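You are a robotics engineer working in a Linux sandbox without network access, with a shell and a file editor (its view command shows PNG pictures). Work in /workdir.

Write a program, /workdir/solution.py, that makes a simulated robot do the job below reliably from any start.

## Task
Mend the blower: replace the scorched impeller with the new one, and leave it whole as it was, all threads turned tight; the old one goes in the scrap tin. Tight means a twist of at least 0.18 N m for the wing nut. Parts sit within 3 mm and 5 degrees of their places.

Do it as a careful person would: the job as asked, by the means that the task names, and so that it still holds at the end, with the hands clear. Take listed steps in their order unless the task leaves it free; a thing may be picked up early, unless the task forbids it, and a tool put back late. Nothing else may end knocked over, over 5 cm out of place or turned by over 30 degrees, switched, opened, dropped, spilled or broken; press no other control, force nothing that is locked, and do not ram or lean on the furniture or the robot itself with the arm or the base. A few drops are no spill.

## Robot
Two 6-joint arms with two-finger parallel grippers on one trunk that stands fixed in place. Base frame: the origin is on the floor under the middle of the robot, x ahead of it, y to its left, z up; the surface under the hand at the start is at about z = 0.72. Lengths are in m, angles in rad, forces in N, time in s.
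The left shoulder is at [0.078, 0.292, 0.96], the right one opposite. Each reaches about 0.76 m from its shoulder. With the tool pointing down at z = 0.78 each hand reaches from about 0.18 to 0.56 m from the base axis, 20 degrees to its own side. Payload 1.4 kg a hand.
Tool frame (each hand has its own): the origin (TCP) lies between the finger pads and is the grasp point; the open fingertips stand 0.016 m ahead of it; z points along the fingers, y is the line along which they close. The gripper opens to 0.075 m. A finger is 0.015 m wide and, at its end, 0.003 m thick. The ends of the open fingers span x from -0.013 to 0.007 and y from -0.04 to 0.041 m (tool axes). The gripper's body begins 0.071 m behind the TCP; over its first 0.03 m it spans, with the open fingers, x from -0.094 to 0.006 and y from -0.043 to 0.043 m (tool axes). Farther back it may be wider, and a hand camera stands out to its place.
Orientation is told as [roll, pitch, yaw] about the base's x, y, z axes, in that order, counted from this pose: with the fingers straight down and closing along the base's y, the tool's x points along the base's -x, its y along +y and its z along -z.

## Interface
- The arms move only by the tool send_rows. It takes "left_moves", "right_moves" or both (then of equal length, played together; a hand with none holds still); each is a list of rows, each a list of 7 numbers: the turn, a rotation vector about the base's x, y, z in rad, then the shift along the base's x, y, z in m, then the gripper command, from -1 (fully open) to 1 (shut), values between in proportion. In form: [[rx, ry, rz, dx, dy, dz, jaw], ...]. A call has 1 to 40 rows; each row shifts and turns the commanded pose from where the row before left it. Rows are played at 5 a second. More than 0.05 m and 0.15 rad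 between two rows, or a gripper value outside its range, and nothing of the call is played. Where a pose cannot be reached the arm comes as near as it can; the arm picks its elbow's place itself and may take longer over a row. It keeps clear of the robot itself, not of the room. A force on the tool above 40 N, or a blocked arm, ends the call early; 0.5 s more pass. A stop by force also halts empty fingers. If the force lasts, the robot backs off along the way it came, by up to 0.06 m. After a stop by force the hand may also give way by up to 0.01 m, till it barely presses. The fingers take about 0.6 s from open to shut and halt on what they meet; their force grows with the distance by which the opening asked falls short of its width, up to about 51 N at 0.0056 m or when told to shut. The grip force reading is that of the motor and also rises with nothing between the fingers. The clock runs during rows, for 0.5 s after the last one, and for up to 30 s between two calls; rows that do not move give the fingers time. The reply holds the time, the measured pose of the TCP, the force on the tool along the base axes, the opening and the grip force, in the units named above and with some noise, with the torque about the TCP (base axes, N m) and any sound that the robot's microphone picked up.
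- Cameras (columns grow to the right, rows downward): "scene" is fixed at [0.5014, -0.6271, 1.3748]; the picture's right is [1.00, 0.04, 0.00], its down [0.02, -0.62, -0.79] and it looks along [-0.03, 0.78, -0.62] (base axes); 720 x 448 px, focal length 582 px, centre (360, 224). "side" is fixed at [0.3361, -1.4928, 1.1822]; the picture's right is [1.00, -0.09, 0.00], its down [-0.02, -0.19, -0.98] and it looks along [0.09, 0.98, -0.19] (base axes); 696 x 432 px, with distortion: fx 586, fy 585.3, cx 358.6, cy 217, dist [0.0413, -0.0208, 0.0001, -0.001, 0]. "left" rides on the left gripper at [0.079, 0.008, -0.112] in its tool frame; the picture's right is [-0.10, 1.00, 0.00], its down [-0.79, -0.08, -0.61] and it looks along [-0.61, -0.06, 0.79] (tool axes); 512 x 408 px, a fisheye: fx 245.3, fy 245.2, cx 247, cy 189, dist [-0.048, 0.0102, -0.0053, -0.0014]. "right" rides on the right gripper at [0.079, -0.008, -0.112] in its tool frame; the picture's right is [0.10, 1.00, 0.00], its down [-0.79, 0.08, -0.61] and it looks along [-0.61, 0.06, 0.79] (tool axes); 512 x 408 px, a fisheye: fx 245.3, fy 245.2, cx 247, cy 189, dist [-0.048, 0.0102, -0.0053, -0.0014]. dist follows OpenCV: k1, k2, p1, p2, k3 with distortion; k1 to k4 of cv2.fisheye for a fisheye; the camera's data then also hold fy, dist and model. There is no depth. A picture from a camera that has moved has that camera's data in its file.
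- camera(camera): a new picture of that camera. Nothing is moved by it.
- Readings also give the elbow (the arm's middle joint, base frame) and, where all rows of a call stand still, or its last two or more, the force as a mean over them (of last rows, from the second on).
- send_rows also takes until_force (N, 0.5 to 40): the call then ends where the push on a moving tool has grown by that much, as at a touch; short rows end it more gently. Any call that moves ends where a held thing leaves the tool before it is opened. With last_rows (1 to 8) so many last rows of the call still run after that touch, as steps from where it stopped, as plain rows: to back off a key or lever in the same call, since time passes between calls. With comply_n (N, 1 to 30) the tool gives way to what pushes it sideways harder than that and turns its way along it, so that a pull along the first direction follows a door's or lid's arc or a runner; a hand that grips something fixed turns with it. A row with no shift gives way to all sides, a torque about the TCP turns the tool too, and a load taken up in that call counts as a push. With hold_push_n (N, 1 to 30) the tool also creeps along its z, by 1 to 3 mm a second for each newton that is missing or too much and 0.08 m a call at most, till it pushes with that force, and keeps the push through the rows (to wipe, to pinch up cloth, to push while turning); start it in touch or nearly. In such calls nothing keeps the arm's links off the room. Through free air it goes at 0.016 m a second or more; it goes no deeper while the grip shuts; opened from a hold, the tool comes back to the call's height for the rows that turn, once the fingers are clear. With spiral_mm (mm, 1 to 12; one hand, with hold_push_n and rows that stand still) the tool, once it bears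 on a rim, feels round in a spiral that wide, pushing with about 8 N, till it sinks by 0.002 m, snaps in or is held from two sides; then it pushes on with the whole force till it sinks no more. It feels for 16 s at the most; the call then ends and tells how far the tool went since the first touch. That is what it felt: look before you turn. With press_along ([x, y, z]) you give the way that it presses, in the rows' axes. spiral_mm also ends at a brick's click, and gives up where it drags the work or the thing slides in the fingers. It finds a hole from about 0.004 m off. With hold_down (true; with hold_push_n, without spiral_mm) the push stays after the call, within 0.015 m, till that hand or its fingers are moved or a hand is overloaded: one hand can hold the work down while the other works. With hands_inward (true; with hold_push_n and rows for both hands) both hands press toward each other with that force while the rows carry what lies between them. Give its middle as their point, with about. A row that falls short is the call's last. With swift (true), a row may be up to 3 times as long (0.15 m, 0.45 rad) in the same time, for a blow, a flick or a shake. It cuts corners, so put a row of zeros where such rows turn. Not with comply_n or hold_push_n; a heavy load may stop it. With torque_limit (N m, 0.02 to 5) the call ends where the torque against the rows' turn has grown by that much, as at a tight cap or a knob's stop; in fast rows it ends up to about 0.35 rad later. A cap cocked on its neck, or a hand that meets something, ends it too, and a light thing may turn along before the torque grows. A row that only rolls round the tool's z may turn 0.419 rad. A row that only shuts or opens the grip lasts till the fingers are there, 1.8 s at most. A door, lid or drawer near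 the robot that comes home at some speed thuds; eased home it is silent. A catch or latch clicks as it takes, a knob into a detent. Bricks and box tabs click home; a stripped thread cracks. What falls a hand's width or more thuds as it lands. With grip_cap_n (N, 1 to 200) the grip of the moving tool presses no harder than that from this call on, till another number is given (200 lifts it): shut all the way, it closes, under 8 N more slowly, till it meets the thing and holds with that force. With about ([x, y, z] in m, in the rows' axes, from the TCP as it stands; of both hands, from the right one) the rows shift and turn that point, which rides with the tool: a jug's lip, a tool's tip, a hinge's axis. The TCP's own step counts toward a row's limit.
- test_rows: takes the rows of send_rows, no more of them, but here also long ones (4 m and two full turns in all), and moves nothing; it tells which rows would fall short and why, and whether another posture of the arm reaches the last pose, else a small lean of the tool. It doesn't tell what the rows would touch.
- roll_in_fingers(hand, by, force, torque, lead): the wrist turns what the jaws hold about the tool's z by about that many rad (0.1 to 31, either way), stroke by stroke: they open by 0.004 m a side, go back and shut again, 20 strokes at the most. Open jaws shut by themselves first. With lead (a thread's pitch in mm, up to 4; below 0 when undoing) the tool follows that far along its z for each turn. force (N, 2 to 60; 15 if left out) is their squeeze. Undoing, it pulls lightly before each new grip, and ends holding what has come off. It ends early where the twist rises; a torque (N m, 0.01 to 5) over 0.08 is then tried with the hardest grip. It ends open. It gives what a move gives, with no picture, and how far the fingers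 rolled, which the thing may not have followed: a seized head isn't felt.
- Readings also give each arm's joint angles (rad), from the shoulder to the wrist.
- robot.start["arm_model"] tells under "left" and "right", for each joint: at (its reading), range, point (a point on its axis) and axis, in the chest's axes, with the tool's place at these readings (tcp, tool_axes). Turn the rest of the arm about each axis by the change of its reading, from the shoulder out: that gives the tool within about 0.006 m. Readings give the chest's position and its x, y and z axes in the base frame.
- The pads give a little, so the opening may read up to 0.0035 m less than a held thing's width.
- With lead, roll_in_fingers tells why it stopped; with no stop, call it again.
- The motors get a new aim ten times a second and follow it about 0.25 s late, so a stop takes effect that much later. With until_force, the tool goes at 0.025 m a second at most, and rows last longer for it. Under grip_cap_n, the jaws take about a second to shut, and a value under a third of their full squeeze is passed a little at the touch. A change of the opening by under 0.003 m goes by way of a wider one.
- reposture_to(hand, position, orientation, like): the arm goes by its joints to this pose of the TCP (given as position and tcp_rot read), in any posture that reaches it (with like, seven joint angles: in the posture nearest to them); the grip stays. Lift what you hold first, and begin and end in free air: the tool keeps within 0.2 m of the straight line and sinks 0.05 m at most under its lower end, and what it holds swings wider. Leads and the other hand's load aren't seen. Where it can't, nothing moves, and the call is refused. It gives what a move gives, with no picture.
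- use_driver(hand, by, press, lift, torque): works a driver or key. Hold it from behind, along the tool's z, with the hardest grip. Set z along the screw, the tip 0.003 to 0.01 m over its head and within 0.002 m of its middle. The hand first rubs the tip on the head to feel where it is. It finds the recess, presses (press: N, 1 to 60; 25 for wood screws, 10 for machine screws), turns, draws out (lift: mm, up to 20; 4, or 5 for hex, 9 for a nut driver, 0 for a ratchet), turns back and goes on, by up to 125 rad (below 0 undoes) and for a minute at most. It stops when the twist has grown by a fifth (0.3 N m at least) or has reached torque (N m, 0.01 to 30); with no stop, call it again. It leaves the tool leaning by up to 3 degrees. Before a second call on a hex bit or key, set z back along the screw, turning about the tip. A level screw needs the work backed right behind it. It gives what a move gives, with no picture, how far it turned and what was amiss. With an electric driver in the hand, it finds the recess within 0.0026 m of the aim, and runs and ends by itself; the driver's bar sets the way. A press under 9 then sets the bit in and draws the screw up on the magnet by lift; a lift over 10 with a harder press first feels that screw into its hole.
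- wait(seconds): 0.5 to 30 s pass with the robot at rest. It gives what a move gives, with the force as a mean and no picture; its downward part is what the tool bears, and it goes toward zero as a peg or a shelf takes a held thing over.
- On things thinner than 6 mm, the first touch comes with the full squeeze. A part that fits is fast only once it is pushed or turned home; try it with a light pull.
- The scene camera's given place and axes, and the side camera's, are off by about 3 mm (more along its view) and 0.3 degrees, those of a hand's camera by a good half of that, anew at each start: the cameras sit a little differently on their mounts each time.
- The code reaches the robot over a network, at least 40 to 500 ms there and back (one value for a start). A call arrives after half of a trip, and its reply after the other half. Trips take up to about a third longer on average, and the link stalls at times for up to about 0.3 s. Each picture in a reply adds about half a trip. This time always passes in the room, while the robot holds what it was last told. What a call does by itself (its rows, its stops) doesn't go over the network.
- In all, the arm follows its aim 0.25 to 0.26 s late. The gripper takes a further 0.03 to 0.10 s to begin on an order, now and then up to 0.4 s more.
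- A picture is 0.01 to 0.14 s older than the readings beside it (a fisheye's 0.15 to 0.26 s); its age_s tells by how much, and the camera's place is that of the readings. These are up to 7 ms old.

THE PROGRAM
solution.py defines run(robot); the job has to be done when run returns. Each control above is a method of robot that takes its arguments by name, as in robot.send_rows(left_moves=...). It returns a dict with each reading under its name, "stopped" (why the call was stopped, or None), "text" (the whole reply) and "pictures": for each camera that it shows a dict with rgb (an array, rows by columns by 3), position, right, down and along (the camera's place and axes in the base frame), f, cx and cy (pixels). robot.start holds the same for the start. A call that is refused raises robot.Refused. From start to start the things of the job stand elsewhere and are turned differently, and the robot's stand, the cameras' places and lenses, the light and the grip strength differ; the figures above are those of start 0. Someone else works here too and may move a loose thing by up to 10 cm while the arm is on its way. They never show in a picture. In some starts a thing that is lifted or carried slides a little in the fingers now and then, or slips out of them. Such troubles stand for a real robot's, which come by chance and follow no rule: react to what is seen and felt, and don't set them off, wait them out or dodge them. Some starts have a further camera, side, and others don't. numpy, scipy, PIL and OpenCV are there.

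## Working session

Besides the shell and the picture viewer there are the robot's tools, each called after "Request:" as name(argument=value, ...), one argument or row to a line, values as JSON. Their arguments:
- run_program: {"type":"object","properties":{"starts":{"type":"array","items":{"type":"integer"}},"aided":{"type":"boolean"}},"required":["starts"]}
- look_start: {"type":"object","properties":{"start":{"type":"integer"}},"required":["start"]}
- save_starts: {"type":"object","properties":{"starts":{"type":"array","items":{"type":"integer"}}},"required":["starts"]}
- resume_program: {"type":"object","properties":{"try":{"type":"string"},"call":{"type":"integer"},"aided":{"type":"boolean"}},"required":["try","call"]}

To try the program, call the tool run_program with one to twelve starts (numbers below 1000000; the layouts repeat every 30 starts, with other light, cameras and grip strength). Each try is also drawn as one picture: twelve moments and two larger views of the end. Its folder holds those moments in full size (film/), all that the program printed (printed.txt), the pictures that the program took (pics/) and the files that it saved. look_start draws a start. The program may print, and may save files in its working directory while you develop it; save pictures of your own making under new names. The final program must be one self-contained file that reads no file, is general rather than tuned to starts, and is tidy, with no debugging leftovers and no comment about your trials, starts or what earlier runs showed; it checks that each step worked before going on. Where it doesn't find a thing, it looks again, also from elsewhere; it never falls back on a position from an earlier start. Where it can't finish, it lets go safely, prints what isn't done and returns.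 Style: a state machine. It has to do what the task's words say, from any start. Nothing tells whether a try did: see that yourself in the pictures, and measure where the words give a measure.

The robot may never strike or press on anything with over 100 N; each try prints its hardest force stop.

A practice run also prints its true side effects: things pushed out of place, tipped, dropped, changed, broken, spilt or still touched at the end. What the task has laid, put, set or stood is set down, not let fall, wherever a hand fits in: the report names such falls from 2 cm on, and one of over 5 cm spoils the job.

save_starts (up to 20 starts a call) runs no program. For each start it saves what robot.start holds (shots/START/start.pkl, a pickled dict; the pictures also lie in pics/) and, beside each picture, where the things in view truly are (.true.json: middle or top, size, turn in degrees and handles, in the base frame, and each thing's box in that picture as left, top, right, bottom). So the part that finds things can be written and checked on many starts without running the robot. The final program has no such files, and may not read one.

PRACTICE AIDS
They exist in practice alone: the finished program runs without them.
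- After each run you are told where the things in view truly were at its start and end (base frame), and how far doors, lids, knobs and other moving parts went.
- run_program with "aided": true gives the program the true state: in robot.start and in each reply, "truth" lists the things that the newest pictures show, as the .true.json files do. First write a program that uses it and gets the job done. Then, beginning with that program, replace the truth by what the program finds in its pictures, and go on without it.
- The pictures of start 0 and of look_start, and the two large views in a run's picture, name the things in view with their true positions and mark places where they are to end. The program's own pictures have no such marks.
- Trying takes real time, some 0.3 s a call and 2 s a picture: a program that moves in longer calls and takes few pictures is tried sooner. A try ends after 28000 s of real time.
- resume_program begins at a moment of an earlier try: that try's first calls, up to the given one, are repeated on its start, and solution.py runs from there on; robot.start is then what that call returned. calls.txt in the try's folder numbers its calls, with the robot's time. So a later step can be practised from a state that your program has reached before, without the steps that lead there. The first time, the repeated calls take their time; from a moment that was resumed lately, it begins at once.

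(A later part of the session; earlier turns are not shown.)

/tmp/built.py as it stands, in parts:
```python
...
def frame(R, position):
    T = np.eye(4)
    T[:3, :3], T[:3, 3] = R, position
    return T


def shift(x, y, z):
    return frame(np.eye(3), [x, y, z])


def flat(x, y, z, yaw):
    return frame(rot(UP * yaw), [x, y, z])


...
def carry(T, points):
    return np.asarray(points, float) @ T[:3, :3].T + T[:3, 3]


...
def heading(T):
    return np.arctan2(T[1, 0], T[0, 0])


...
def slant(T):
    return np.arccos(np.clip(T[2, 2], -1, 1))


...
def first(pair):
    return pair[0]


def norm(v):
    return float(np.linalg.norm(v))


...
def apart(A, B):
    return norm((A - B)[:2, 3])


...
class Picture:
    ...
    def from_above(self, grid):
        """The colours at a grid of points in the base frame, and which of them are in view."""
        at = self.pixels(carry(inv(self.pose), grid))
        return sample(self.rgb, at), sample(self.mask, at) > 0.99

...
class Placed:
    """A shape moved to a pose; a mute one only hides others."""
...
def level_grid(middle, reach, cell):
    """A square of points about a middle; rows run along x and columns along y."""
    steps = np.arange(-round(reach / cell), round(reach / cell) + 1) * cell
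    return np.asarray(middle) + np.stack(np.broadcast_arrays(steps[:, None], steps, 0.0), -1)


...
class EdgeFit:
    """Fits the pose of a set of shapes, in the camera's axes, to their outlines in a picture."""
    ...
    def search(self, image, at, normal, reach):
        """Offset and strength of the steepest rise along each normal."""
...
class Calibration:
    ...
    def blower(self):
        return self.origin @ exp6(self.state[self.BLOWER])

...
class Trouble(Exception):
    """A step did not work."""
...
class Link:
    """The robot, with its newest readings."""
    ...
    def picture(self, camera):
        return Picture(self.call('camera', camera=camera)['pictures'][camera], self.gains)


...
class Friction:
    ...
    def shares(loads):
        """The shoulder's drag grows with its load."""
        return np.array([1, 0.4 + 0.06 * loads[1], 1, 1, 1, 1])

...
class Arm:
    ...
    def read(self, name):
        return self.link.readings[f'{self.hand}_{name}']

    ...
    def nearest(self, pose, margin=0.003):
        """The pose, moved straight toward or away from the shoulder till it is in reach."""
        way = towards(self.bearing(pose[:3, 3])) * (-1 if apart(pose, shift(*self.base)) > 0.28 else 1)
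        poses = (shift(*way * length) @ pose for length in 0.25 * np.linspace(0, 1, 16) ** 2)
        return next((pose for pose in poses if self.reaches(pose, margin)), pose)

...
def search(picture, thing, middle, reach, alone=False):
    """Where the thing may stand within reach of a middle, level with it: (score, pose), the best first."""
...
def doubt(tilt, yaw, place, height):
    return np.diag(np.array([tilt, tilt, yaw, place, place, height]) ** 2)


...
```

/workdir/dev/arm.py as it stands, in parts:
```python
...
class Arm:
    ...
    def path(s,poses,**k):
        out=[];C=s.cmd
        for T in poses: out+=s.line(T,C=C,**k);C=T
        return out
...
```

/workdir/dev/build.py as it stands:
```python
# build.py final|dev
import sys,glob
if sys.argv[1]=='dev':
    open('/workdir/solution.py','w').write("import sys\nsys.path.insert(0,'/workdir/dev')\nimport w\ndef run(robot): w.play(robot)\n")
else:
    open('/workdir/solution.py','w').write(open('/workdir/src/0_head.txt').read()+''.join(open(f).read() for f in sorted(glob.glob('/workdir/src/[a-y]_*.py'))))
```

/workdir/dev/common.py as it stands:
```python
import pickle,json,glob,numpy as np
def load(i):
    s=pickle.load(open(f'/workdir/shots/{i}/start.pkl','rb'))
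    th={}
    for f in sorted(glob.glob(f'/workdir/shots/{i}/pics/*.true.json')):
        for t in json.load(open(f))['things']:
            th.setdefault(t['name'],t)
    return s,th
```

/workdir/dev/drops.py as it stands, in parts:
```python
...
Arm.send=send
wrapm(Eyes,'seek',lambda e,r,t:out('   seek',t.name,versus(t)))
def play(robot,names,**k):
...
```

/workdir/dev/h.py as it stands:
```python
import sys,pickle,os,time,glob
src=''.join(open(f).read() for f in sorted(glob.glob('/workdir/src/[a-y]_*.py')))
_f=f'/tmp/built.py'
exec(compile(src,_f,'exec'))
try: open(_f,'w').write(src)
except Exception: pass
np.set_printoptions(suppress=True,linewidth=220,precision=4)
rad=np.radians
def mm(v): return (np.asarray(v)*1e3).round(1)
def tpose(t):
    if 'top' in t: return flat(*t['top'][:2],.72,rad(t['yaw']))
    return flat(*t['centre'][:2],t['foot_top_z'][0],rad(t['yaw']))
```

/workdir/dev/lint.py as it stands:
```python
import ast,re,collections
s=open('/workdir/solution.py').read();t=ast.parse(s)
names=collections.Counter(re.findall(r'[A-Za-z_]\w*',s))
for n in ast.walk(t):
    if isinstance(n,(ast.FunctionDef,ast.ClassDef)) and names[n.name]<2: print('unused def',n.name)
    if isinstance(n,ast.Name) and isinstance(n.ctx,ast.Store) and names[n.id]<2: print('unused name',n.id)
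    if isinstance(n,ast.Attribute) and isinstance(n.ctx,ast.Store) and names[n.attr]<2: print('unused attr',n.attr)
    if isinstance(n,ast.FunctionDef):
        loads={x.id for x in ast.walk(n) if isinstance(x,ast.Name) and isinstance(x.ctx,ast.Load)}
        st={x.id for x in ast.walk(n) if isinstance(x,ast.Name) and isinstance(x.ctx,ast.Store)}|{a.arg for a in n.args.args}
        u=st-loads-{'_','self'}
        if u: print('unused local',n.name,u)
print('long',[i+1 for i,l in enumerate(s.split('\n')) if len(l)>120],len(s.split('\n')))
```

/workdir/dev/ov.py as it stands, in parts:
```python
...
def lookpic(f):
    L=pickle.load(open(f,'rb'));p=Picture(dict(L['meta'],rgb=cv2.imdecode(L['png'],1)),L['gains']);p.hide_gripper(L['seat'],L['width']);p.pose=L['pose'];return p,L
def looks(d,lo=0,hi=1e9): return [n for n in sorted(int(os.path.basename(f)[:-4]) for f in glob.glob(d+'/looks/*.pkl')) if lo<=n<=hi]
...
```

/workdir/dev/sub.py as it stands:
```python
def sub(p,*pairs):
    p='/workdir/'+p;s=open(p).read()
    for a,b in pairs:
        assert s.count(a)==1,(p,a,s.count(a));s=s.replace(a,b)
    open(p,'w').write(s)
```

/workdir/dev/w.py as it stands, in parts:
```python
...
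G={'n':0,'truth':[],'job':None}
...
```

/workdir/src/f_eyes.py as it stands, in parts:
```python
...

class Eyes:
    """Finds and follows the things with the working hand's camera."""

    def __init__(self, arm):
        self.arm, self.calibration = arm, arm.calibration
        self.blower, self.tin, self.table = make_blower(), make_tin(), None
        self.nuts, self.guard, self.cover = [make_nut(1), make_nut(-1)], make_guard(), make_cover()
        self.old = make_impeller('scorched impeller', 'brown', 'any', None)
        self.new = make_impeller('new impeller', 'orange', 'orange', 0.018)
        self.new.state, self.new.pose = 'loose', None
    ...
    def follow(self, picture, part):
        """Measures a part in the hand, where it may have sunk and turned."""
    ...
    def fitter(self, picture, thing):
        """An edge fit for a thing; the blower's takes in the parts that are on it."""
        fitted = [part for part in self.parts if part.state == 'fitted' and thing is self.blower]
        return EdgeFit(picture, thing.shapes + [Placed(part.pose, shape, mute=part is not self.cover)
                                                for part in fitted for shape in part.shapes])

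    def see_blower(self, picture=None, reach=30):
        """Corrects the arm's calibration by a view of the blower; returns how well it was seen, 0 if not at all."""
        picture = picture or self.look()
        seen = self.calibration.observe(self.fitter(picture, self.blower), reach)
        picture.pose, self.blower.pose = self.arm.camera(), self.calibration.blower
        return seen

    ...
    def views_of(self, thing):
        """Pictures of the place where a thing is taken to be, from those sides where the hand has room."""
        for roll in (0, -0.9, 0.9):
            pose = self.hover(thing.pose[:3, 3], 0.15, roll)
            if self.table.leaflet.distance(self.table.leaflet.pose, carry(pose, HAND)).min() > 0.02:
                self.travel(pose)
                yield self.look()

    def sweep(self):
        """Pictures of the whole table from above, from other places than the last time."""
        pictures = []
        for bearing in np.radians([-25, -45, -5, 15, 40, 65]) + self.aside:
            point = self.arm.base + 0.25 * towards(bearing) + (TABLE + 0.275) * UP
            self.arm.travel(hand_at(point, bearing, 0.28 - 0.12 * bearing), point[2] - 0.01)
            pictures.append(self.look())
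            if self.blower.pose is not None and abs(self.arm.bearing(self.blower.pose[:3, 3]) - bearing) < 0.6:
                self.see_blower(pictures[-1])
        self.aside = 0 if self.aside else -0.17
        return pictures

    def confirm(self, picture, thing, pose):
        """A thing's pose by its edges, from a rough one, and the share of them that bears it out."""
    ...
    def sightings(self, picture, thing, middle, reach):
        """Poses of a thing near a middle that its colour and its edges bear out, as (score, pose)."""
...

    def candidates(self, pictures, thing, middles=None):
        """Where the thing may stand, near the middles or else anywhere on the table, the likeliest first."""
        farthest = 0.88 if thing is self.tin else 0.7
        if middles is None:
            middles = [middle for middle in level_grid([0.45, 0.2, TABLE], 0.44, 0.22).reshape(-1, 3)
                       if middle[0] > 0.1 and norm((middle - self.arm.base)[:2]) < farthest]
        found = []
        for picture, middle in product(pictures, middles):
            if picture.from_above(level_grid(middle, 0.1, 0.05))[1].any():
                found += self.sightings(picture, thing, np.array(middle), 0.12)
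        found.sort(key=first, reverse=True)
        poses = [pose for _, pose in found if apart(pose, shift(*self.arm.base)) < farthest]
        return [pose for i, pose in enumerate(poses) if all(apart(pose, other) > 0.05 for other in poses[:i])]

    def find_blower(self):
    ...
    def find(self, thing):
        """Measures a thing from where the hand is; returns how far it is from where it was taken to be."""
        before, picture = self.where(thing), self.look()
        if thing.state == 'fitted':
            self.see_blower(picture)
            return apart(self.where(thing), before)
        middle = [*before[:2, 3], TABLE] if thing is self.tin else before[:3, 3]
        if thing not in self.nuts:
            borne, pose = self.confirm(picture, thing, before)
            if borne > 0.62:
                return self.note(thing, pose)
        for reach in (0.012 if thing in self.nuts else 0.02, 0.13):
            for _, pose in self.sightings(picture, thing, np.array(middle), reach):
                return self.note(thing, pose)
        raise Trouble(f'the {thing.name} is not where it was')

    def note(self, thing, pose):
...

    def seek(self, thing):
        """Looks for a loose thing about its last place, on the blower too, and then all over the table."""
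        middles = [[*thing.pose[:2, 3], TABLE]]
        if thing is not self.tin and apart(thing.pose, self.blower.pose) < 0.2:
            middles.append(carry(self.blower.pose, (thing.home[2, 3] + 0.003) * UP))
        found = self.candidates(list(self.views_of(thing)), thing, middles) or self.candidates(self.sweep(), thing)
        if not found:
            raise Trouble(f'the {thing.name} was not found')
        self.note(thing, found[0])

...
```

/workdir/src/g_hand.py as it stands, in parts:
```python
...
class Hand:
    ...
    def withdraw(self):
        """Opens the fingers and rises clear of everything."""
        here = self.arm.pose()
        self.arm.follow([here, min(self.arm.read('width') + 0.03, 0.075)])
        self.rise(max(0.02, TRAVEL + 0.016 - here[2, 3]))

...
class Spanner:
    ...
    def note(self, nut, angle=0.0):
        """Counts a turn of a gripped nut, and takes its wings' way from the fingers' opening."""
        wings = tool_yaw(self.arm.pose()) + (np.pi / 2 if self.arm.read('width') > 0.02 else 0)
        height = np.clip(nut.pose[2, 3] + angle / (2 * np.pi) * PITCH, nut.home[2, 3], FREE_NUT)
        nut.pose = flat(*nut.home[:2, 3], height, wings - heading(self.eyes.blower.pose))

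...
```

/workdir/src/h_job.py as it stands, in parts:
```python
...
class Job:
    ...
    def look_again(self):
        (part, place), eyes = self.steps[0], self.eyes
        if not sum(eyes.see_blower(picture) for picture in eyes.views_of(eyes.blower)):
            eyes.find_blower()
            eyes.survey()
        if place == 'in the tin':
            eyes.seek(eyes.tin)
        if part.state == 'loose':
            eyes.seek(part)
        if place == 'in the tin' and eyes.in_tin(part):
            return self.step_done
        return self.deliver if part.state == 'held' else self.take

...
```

View /tmp/o.png

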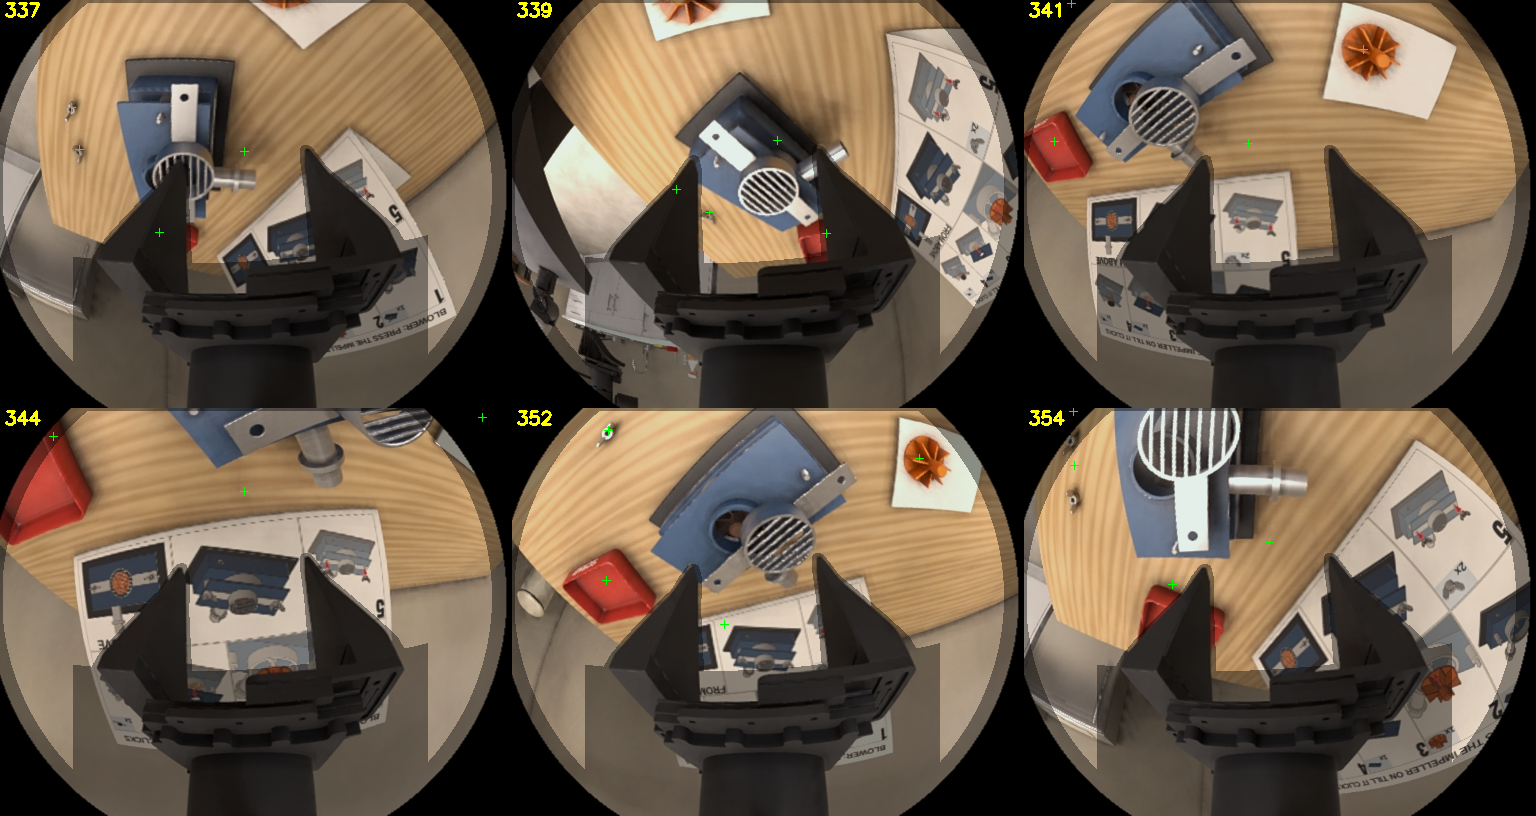

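```bash
cd /workdir/dev; cat > fall.py <<'E'
# offline test of seek on the landings of stress runs
from ov import *
import re
from multiprocessing import Pool
NAMES={'fan cover':'blue fan cover','new impeller':'impeller'}
def cases(pat):
    for d in sorted(glob.glob(f'../runs/{pat}')):
        ls=open(d+'/out.txt').read().split('\n')
        for i,l in enumerate(ls):
            if l.startswith('Trouble: dropped') or 'Trouble: the left arm was stopped' in l and 'left the tool' in l:
                m=re.match(r'\[(\d+) \d+\] RECOVER (.*?) (on|in) the',ls[i+1]);yield d,int(m[1]),m[2]
def load(d,n,name):
    ck=min(k for k in (int(os.path.basename(f)[:-4]) for f in glob.glob(d+'/ck/*.pkl')) if k>n)
    sys.modules['w']=sys.modules['h']
    job,g=pickle.load(open(f'{d}/ck/{ck}.pkl','rb'));part=job.steps[0][0]
    nxt=min([k for k in (int(os.path.basename(f)[:-4]) for f in glob.glob(d+'/ck/*.pkl')) if k>ck])
    ns=looks(d,ck,nxt)[:9 if name=='scorched impeller' else 6];P=[lookpic(f'{d}/looks/{k}.pkl') for k in ns]
    job.eyes.blower.pose=P[-1][1]['B'];B=g['B'];B=B if np.cos(heading(B)-heading(job.eyes.blower.pose))>0 else B@flat(0,0,0,np.pi)
    ts=[t for p,L in P for t in L['truth'] if t['name']==NAMES.get(name,name)]
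    t=ts[-1] if ts else None
    return job,part,[p for p,L in P],t,(None if t is None else carry(job.eyes.blower.pose@inv(B),t['centre']))
def err(part,pose,t,c):
    if t is None: return 'no truth'
    mid=carry(pose,[0,0,(part.corners[:,2].min()+part.corners[:,2].max())/2])
    return f"err {mm(mid-c)} slant {np.degrees(slant(pose)):.0f}/{t['tilt']}"
E
cat > /tmp/t1.py <<'E'
import sys;sys.path.insert(0,'/workdir/dev')
from fall import *
def agree(fitters,pose,spread,reach):
    goods=[];shares=[]
    for f in fitters:
        fit=f.fit(inv(f.picture.pose)@pose,spread,reach,.05)
        if fit.good>max(15,.3*fit.seen):
            pose,spread=f.picture.pose@fit.pose,np.linalg.inv(np.linalg.inv(spread)+fit.information)+doubt(.02,.02,.003,.003)
        goods.append(fit.good);shares.append(fit.good/fit.seen)
    return goods,shares,pose
def one(c):
    job,part,pics,t,ctr=load(*c);e=job.eyes;t0=time.time()
    middles=[[*part.pose[:2,3],TABLE]]
    if apart(part.pose,e.blower.pose)<.2: middles.append(carry(e.blower.pose,(part.home[2,3]+.003)*UP))
    rough=[(s,T,p) for p in pics for m in middles for s,T in search(p,part,np.array(m),.15) if s>.35]
    rough.sort(key=first,reverse=True);F={id(p):EdgeFit(p,part.shapes) for p in pics};hyp=[]
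    for s,T,p in rough[:8]:
        ray=(T-p.pose)[:3,3]
        for rise,tilt in [(0,(0,0)),(.02,(0,0)),(.015,(0,.3)),(.015,(0,-.3)),(.015,(.35,0)),(.015,(-.35,0))]:
            X=shift(*ray*rise/ray[2])@T@frame(rot([*tilt,0]),0)
            fit=F[id(p)].fit(inv(p.pose)@X,doubt(.15,.1,.008,.012),10,.05);hyp.append((fit.good*fit.good/fit.seen,p.pose@fit.pose,p))
    hyp.sort(key=first,reverse=True);res=[]
    for s,T,p in hyp[:6]:
        g,sh,T=agree([F[id(p)]]+[F[id(q)] for q in pics if q is not p],T,doubt(.08,.05,.005,.01),10);res.append((sum(a*b for a,b in zip(g,sh)),sh,T))
    res.sort(key=first,reverse=True)
    if not res: return f"{c[0][-2:]} {c[1]} {part.name[:8]} none tilt {t and t['tilt']}"
    s,sh,T=res[0];far=[r[0] for r in res if apart(r[2],T)>.02]
    return f"{c[0][-2:]} {c[1]} {part.name[:8]} {s:.0f} next {far and round(far[0])} sh {np.round(sorted(sh)[::-1][:4],2)} {err(part,T,t,ctr)} {time.time()-t0:.0f}s"
with Pool(8) as P:
    for r in P.map(one,list(cases('028*')),1): print(r)
E
nproc; python /tmp/t1.py
```

```text
2
30 420 finger g 350 next 172 sh [0.79 0.68 0.66 0.52] err [-3.8  0.9 -0.3] slant 6/5 33s
31 371 finger g 397 next [] sh [0.66 0.62 0.58 0.52] err [-0.7  0.   0.3] slant 3/0 39s
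31 428 fan cove 784 next [] sh [0.92 0.91 0.89 0.84] err [-0.3  0.8  0.5] slant 30/30 27s
31 482 scorched 189 next [] sh [0.49 0.46 0.41 0.41] err [ 3.6 12.9 24.3] slant 24/21 73s
32 329 finger g 490 next [] sh [0.77 0.74 0.74 0.69] err [-12.1   1.    0.7] slant 1/0 26s
32 384 fan cove 664 next [] sh [0.81 0.79 0.75 0.74] err [ 2.7 -2.4  3.4] slant 1/0 31s
33 420 finger g 522 next [] sh [1.   0.74 0.71 0.71] err [-2.8  3.5  1.5] slant 1/0 37s
33 483 fan cove 678 next [] sh [0.98 0.97 0.94 0.89] err [-5.6  3.6  0.3] slant 11/10 14s
33 536 scorched 52 next 47 sh [0.22 0.22 0.21 0.18] err [  3.  -13.4  -0.2] slant 17/141 70s
34 332 finger g 378 next [] sh [0.76 0.76 0.66 0.65] err [-5.4 -1.7  5.7] slant 1/0 16s
34 388 fan cove 799 next [] sh [1.   0.96 0.94 0.94] err [-2.3  1.6 -1.2] slant 1/0 12s
34 447 scorched 62 next [] sh [0.33 0.26 0.22 0.18] err [-8.2  0.7 19.2] slant 7/104 68s
35 434 finger g 315 next [] sh [0.98 0.65 0.56 0.56] err [-0.2 -0.3  7.6] slant 9/180 33s
36 309 finger g 198 next [] sh [0.75 0.43 0.36 0.35] err [ 0.  -1.5  1.2] slant 15/180 35s
37 311 finger g 436 next [] sh [0.75 0.73 0.66 0.63] err [-5.9  4.2 -1.3] slant 17/20 28s
38 317 finger g 451 next [] sh [0.69 0.63 0.58 0.57] err [-1.6 -2.1  0.6] slant 2/0 37s
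38 372 fan cove 857 next [] sh [0.99 0.94 0.9  0.89] err [-0.2  1.4 -0.6] slant 40/40 25s
38 469 scorched 339 next [] sh [0.81 0.67 0.56 0.54] err [ 0.2  0.5 -1.7] slant 0/0 40s
38 528 new impe 390 next [] sh [0.82 0.8  0.77 0.7 ] err [-0.  -1.5 -0.4] slant 1/0 12s
38 592 fan cove 896 next [] sh [1.   1.   1.   0.97] err [ 0.3 -1.7 -1.2] slant 1/0 20s
38 656 finger g 547 next [] sh [0.97 0.75 0.72 0.7 ] err [-1.5 -1.5  2.7] slant 0/0 28s
39 327 finger g 550 next [] sh [0.69 0.68 0.67 0.65] err [-1.2  0.8  0.4] slant 11/11 30s
40 327 finger g 472 next [] sh [1.   0.76 0.68 0.65] err [-2.3  1.7  2.6] slant 1/0 26s
40 387 fan cove 783 next [] sh [1.   1.   1.   0.99] err [-1.1  1.7 -0.4] slant 1/0 13s
40 444 scorched none tilt 0
40 544 new impe 28 next [] sh [0.45 0.23 0.17 0.16] err [-9.4 -7.5 33.5] slant 31/126 25s
41 505 finger g 342 next [] sh [0.81 0.8  0.6  0.58] err [-1.2  1.6 11.9] slant 6/180 18s
```

```bash
cd /workdir/dev; python - <<'E'
from sub import sub
sub('src/f_eyes.py',
('''        """An edge fit for a thing; the blower's takes in the parts that are on it."""
        fitted = [part for part in self.parts if part.state == 'fitted' and thing is self.blower]
        return EdgeFit(picture, thing.shapes + [Placed(part.pose, shape, mute=part is not self.cover)
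                                                for part in fitted for shape in part.shapes])
''','''        """An edge fit for a thing; the blower's takes in the parts that are on it."""
        shapes = list(thing.shapes)
        for part in self.parts if thing is self.blower else ():
            if part.state == 'fitted':
                shapes += [Placed(part.pose, shape, mute=part is not self.cover) for shape in part.shapes]
            elif part is self.cover and part.state == 'loose' and apart(part.pose, self.calibration.blower) < 0.1:
                shapes += [Placed(part.home, shape, mute=True) for shape in part.shapes]
        return EdgeFit(picture, shapes)
'''),
('''    def candidates(self, pictures, thing, middles=None):
        """Where the thing may stand, near the middles or else anywhere on the table, the likeliest first."""
        farthest = 0.88 if thing is self.tin else 0.7
        if middles is None:
            middles = [middle for middle in level_grid([0.45, 0.2, TABLE], 0.44, 0.22).reshape(-1, 3)
                       if middle[0] > 0.1 and norm((middle - self.arm.base)[:2]) < farthest]
        found = []
        for picture, middle in product(pictures, middles):
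            if picture.from_above(level_grid(middle, 0.1, 0.05))[1].any():
                found += self.sightings(picture, thing, np.array(middle), 0.12)
        found.sort(key=first, reverse=True)
        poses = [pose for _, pose in found if apart(pose, shift(*self.arm.base)) < farthest]
        return [pose for i, pose in enumerate(poses) if all(apart(pose, other) > 0.05 for other in poses[:i])]
''','''    def in_range(self, thing, point):
        return norm((point - self.arm.base)[:2]) < (0.88 if thing is self.tin else 0.7)

    def patches(self, pictures, thing, middles):
        """Pairs of a picture and a middle that it shows; without middles, these cover the table."""
        middles = middles or [middle for middle in level_grid([0.45, 0.2, TABLE], 0.44, 0.22).reshape(-1, 3)
                              if middle[0] > 0.1 and self.in_range(thing, middle)]
        return [(picture, np.array(middle)) for picture, middle in product(pictures, middles)
                if picture.from_above(level_grid(middle, 0.1, 0.05))[1].any()]

    def candidates(self, pictures, thing, middles=None):
        """Where the thing may stand, near the middles or else anywhere on the table, the likeliest first."""
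        found = [sighting for picture, middle in self.patches(pictures, thing, middles)
                 for sighting in self.sightings(picture, thing, middle, 0.12)]
        poses = [pose for _, pose in sorted(found, key=first, reverse=True) if self.in_range(thing, pose[:3, 3])]
        return [pose for i, pose in enumerate(poses) if all(apart(pose, other) > 0.05 for other in poses[:i])]

    def landings(self, pictures, part, middles=None):
        """Like `candidates`, for a part that may have fallen and lie tilted; several views must agree."""
        fitters, guesses = {picture: EdgeFit(picture, part.shapes) for picture in pictures}, []
        rough = [(score, pose, picture) for picture, middle in self.patches(pictures, part, middles)
                 for score, pose in search(picture, part, middle, 0.15) if self.in_range(part, pose[:3, 3])]
        for (_, pose, picture), (rise, *tilt) in product(sorted(rough, key=first, reverse=True)[:10], TILTS):
            ray = (pose - picture.pose)[:3, 3]
            start = shift(*ray * rise / ray[2]) @ pose @ frame(rot([*tilt, 0]), 0)
            guesses.append(agreed([fitters[picture]], start, doubt(0.15, 0.1, 0.008, 0.012)) + (picture,))
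        found = []
        for _, _, pose, picture in sorted(guesses, key=first, reverse=True)[:6]:
            others = [fitter for fitter in fitters.values() if fitter.picture is not picture]
            found.append(agreed([fitters[picture]] + others, pose, doubt(0.08, 0.05, 0.005, 0.01)))
        return [pose for _, views, pose in sorted(found, key=first, reverse=True) if views > 1]
'''),
('''        middle = [*before[:2, 3], TABLE] if thing is self.tin else before[:3, 3]
        if thing not in self.nuts:
            borne, pose = self.confirm(picture, thing, before)
            if borne > 0.62:
                return self.note(thing, pose)
        for reach in (0.012 if thing in self.nuts else 0.02, 0.13):
            for _, pose in self.sightings(picture, thing, np.array(middle), reach):
                return self.note(thing, pose)
        raise Trouble(f'the {thing.name} is not where it was')
''','''        middle = np.r_[before[:2, 3], TABLE] if thing is self.tin else before[:3, 3]
        if thing in self.nuts:
            found = self.sightings(picture, thing, middle, 0.012) or self.sightings(picture, thing, middle, 0.13)
        else:
            borne, pose = self.confirm(picture, thing, before)
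            found = [(0.7 * borne, pose)] if borne > 0.33 else []
            for reach in (0.02, 0.13) if borne < 0.62 else ():
                found += self.sightings(picture, thing, middle, reach)
        if not found:
            raise Trouble(f'the {thing.name} is not where it was')
        return self.note(thing, max(found, key=first)[1])
'''),
('''    def seek(self, thing):''','''    def seek(self, thing, pictures):'''),
('''        found = self.candidates(list(self.views_of(thing)), thing, middles) or self.candidates(self.sweep(), thing)
''','''        places = self.landings if thing.may_tilt else self.candidates
        found = places(pictures + list(self.views_of(thing)), thing, middles) or places(self.sweep(), thing)
'''),
('''class Eyes:
''','''TILTS = [(0, 0, 0), (0.02, 0, 0), (0.015, 0, 0.3), (0.015, 0, -0.3), (0.015, 0.35, 0), (0.015, -0.35, 0)]


def agreed(fitters, pose, spread):
    """Fits a pose to one picture after the other; returns its support, how many pictures show it, and the pose."""
    support = views = 0
    for fitter in fitters:
        fit = fitter.fit(inv(fitter.picture.pose) @ pose, spread, 10, 0.05)
        if fit.good > max(15, 0.3 * fit.seen):
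            pose, views = fitter.picture.pose @ fit.pose, views + (fit.good > 0.36 * fit.seen)
            spread = np.linalg.inv(np.linalg.inv(spread) + fit.information) + doubt(0.02, 0.02, 0.003, 0.003)
        support += fit.good ** 2 / fit.seen
    return support, views, pose


class Eyes:
'''))
sub('src/h_job.py',
('''        if not sum(eyes.see_blower(picture) for picture in eyes.views_of(eyes.blower)):
''','''        pictures = []
        if not sum(eyes.see_blower(picture) for picture in eyes.views_of(eyes.blower, pictures)):
'''),)
E
sed -i 's/        pictures = \[\]\n        if not sum//' ../src/h_job.py; python - <<'E'
from sub import sub
sub('src/h_job.py',
('''        pictures = []
        if not sum(eyes.see_blower(picture) for picture in eyes.views_of(eyes.blower, pictures)):
''','''        pictures = [picture for picture in eyes.views_of(eyes.blower) if eyes.see_blower(picture)]
        if not pictures:
'''),
('eyes.seek(eyes.tin)','eyes.seek(eyes.tin, pictures)'),('eyes.seek(part)','eyes.seek(part, pictures)'))
sub('src/g_hand.py',('''        here = self.arm.pose()
        self.arm.follow([here, min(self.arm.read('width') + 0.03, 0.075)])''','''        here = self.arm.nearest(self.arm.pose(), 0)
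        self.arm.follow([here, min(self.arm.read('width') + 0.03, 0.075)])'''))
sub('dev/drops.py',("lambda e,r,t:out","lambda e,r,t,*a:out"))
E
cat > /tmp/t1.py <<'E'
import sys;sys.path.insert(0,'/workdir/dev')
from fall import *
def one(c):
    job,part,pics,t,ctr=load(*c);e=job.eyes;t0=time.time()
    middles=[[*part.pose[:2,3],TABLE]]
    if apart(part.pose,e.blower.pose)<.2: middles.append(carry(e.blower.pose,(part.home[2,3]+.003)*UP))
    f=e.landings(pics,part,middles)
    return f"{c[0][-2:]} {c[1]} {part.name[:8]} {err(part,f[0],t,ctr) if f else 'none'} {time.time()-t0:.0f}s"
with Pool(2) as P:
    print('; '.join(P.map(one,list(cases('028*')),1)))
E
python /tmp/t1.py; cat > ../solution.py <<'E'
import pickle
def run(robot):
    import sys;sys.path.insert(0,'/workdir/dev')
    import w
    from w import np
    job,g=pickle.load(open('/workdir/runs/028_start39/ck/346.pkl','rb'));job.link.robot=robot;w.G.update(g);w.G['job']=job
    c=w.Link.call
    def call(s,name,**k):
        r=c(s,name,**k)
        if r['stopped']: print(r['text'],np.array(k['left_moves']))
        return r
    w.Link.call=call
    try:
        for p in job.eyes.views_of(job.eyes.blower): job.eyes.see_blower(p)
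        list(job.eyes.views_of(job.eyes.guard))
    except w.Trouble: pass
E
```

```text
30 420 finger g err [-3.8  0.9 -0.3] slant 6/5 9s; 31 371 finger g err [-0.7  0.   0.3] slant 3/0 10s; 31 428 fan cove err [-0.3  0.8  0.5] slant 30/30 8s; 31 482 scorched err [ 3.6 12.9 24.3] slant 24/21 19s; 32 329 finger g err [-12.1   1.    0.7] slant 1/0 7s; 32 384 fan cove err [ 2.7 -2.4  3.4] slant 1/0 7s; 33 420 finger g err [-2.8  3.5  1.5] slant 1/0 8s; 33 483 fan cove err [-5.6  3.6  0.3] slant 11/10 4s; 33 536 scorched none 18s; 34 332 finger g err [-5.4 -1.7  5.7] slant 1/0 5s; 34 388 fan cove err [-2.3  1.6 -1.2] slant 1/0 4s; 34 447 scorched none 20s; 35 434 finger g err [-0.2 -0.3  7.6] slant 9/180 9s; 36 309 finger g err [ 0.  -1.5  1.2] slant 15/180 10s; 37 311 finger g err [-5.9  4.2 -1.3] slant 17/20 8s; 38 317 finger g err [-1.6 -2.1  0.6] slant 2/0 10s; 38 372 fan cove err [-0.2  1.4 -0.5] slant 40/40 7s; 38 469 scorched err [ 0.2  0.5 -1.7] slant 0/0 17s; 38 528 new impe err [-0.  -1.5 -0.4] slant 1/0 3s; 38 592 fan cove err [ 0.3 -1.7 -1.2] slant 1/0 6s; 38 656 finger g err [-1.5 -1.5  2.7] slant 0/0 9s; 39 327 finger g err [-1.2  0.8  0.4] slant 11/11 10s; 40 327 finger g err [-2.3  1.7  2.6] slant 1/0 9s; 40 387 fan cove err [-1.1  1.7 -0.4] slant 1/0 4s; 40 444 scorched none 0s; 40 544 new impe none 15s; 41 505 finger g err [-1.2  1.6 11.9] slant 6/180 8s
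```

Request:
resume_program(
  try="028_start39",
  call=346,
)

```text
start 39: the program ran to its end; ended at 570 s after 12 calls; force stops 0; side effects: none; picture: runs/029_start39/film.png
truly, at the start (base frame, m): blower body middle [0.48, 0.17, 0.762], turned -22.0 degrees; blue fan cover middle [0.473, 0.152, 0.799], turned -22.0 degrees; finger guard middle [0.473, 0.152, 0.804], turned -22.0 degrees; impeller middle [0.319, 0.316, 0.747], turned 164.0 degrees; wing nut middle [0.406, 0.179, 0.805], turned -22.0 degrees; wing nut middle [0.54, 0.125, 0.805], turned -22.0 degrees; scorched impeller middle [0.473, 0.152, 0.787], turned -22.0 degrees; scrap tin top [0.703, -0.003, 0.724], turned -48.0 degrees; spares board middle [0.307, 0.356, 0.724], turned -57.0 degrees; leaflet middle [0.736, 0.297, 0.853], turned -44.0 degrees
truly, at the end (base frame, m): blower body middle [0.48, 0.17, 0.762], turned -22.0 degrees; blue fan cover middle [0.473, 0.152, 0.799], turned -22.0 degrees; finger guard middle [0.461, 0.182, 0.815], turned -22.0 degrees; impeller middle [0.319, 0.316, 0.747], turned 164.0 degrees; wing nut middle [0.444, -0.021, 0.729], turned -21.0 degrees; wing nut middle [0.375, 0.021, 0.729], turned -53.0 degrees; scorched impeller middle [0.473, 0.152, 0.787], turned -22.0 degrees; scrap tin top [0.703, -0.003, 0.724], turned -48.0 degrees; leaflet middle [0.736, 0.297, 0.853], turned -44.0 degrees; scrap tin middle [0.703, -0.003, 0.737], turned -48.0 degrees; spares board middle [0.307, 0.356, 0.724], turned -57.0 degrees; take-away box right side middle [0.276, 0.137, 0.611], turned to 0.0 degrees (shut 90.0, open 0.0)
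truly, parts that move: take-away box right side turns from 90 (shut) to 0 (open) degrees: 0 at the start, 0 to 0 on the way, 0 at the end
[348 553]    see 0.6127878887670024 175 286 chi 6 tip [ 20.1  -1.3 148.1] corr [-0.2 -2.2 -0.6]
```

```bash
cd /workdir/dev; python build.py final; python lint.py; timeout 550 python mock.py 2>&1 | tail -4 | cut -c1-200; cp ../solution.py /tmp/final_030.py
```

```text
unused local outline {'eye'}
unused local hides {'grow', 'eye'}
unused attr __doc__
long [] 1959
26 3010 0.23 [(67, 'take', 4), (17, 'deli', 8), (37, 'take', 5), (47, 'deli', 4)] [(31, 53), (41, 26), (35, -9), (28, 20)] 
27 3248 0.31 [(73, 'deli', 6), (50, 'deli', 8), (35, 'take', 5), (93, 'deli', 5)] [(35, 43), (42, 20), (38, 28), (31, 57)] 
28 3032 0.2 [(31, 'deli', 4), (16, 'deli', 7), (35, 'take', 1), (65, 'deli', 7)] [(38, 57), (36, 27), (35, -9), (28, 47)] 
29 3063 0.17 [(69, 'take', 1), (59, 'deli', 4), (43, 'take', 5), (96, 'deli', 3)] [(34, 57), (33, 27), (46, 24), (53, 20)] 
```

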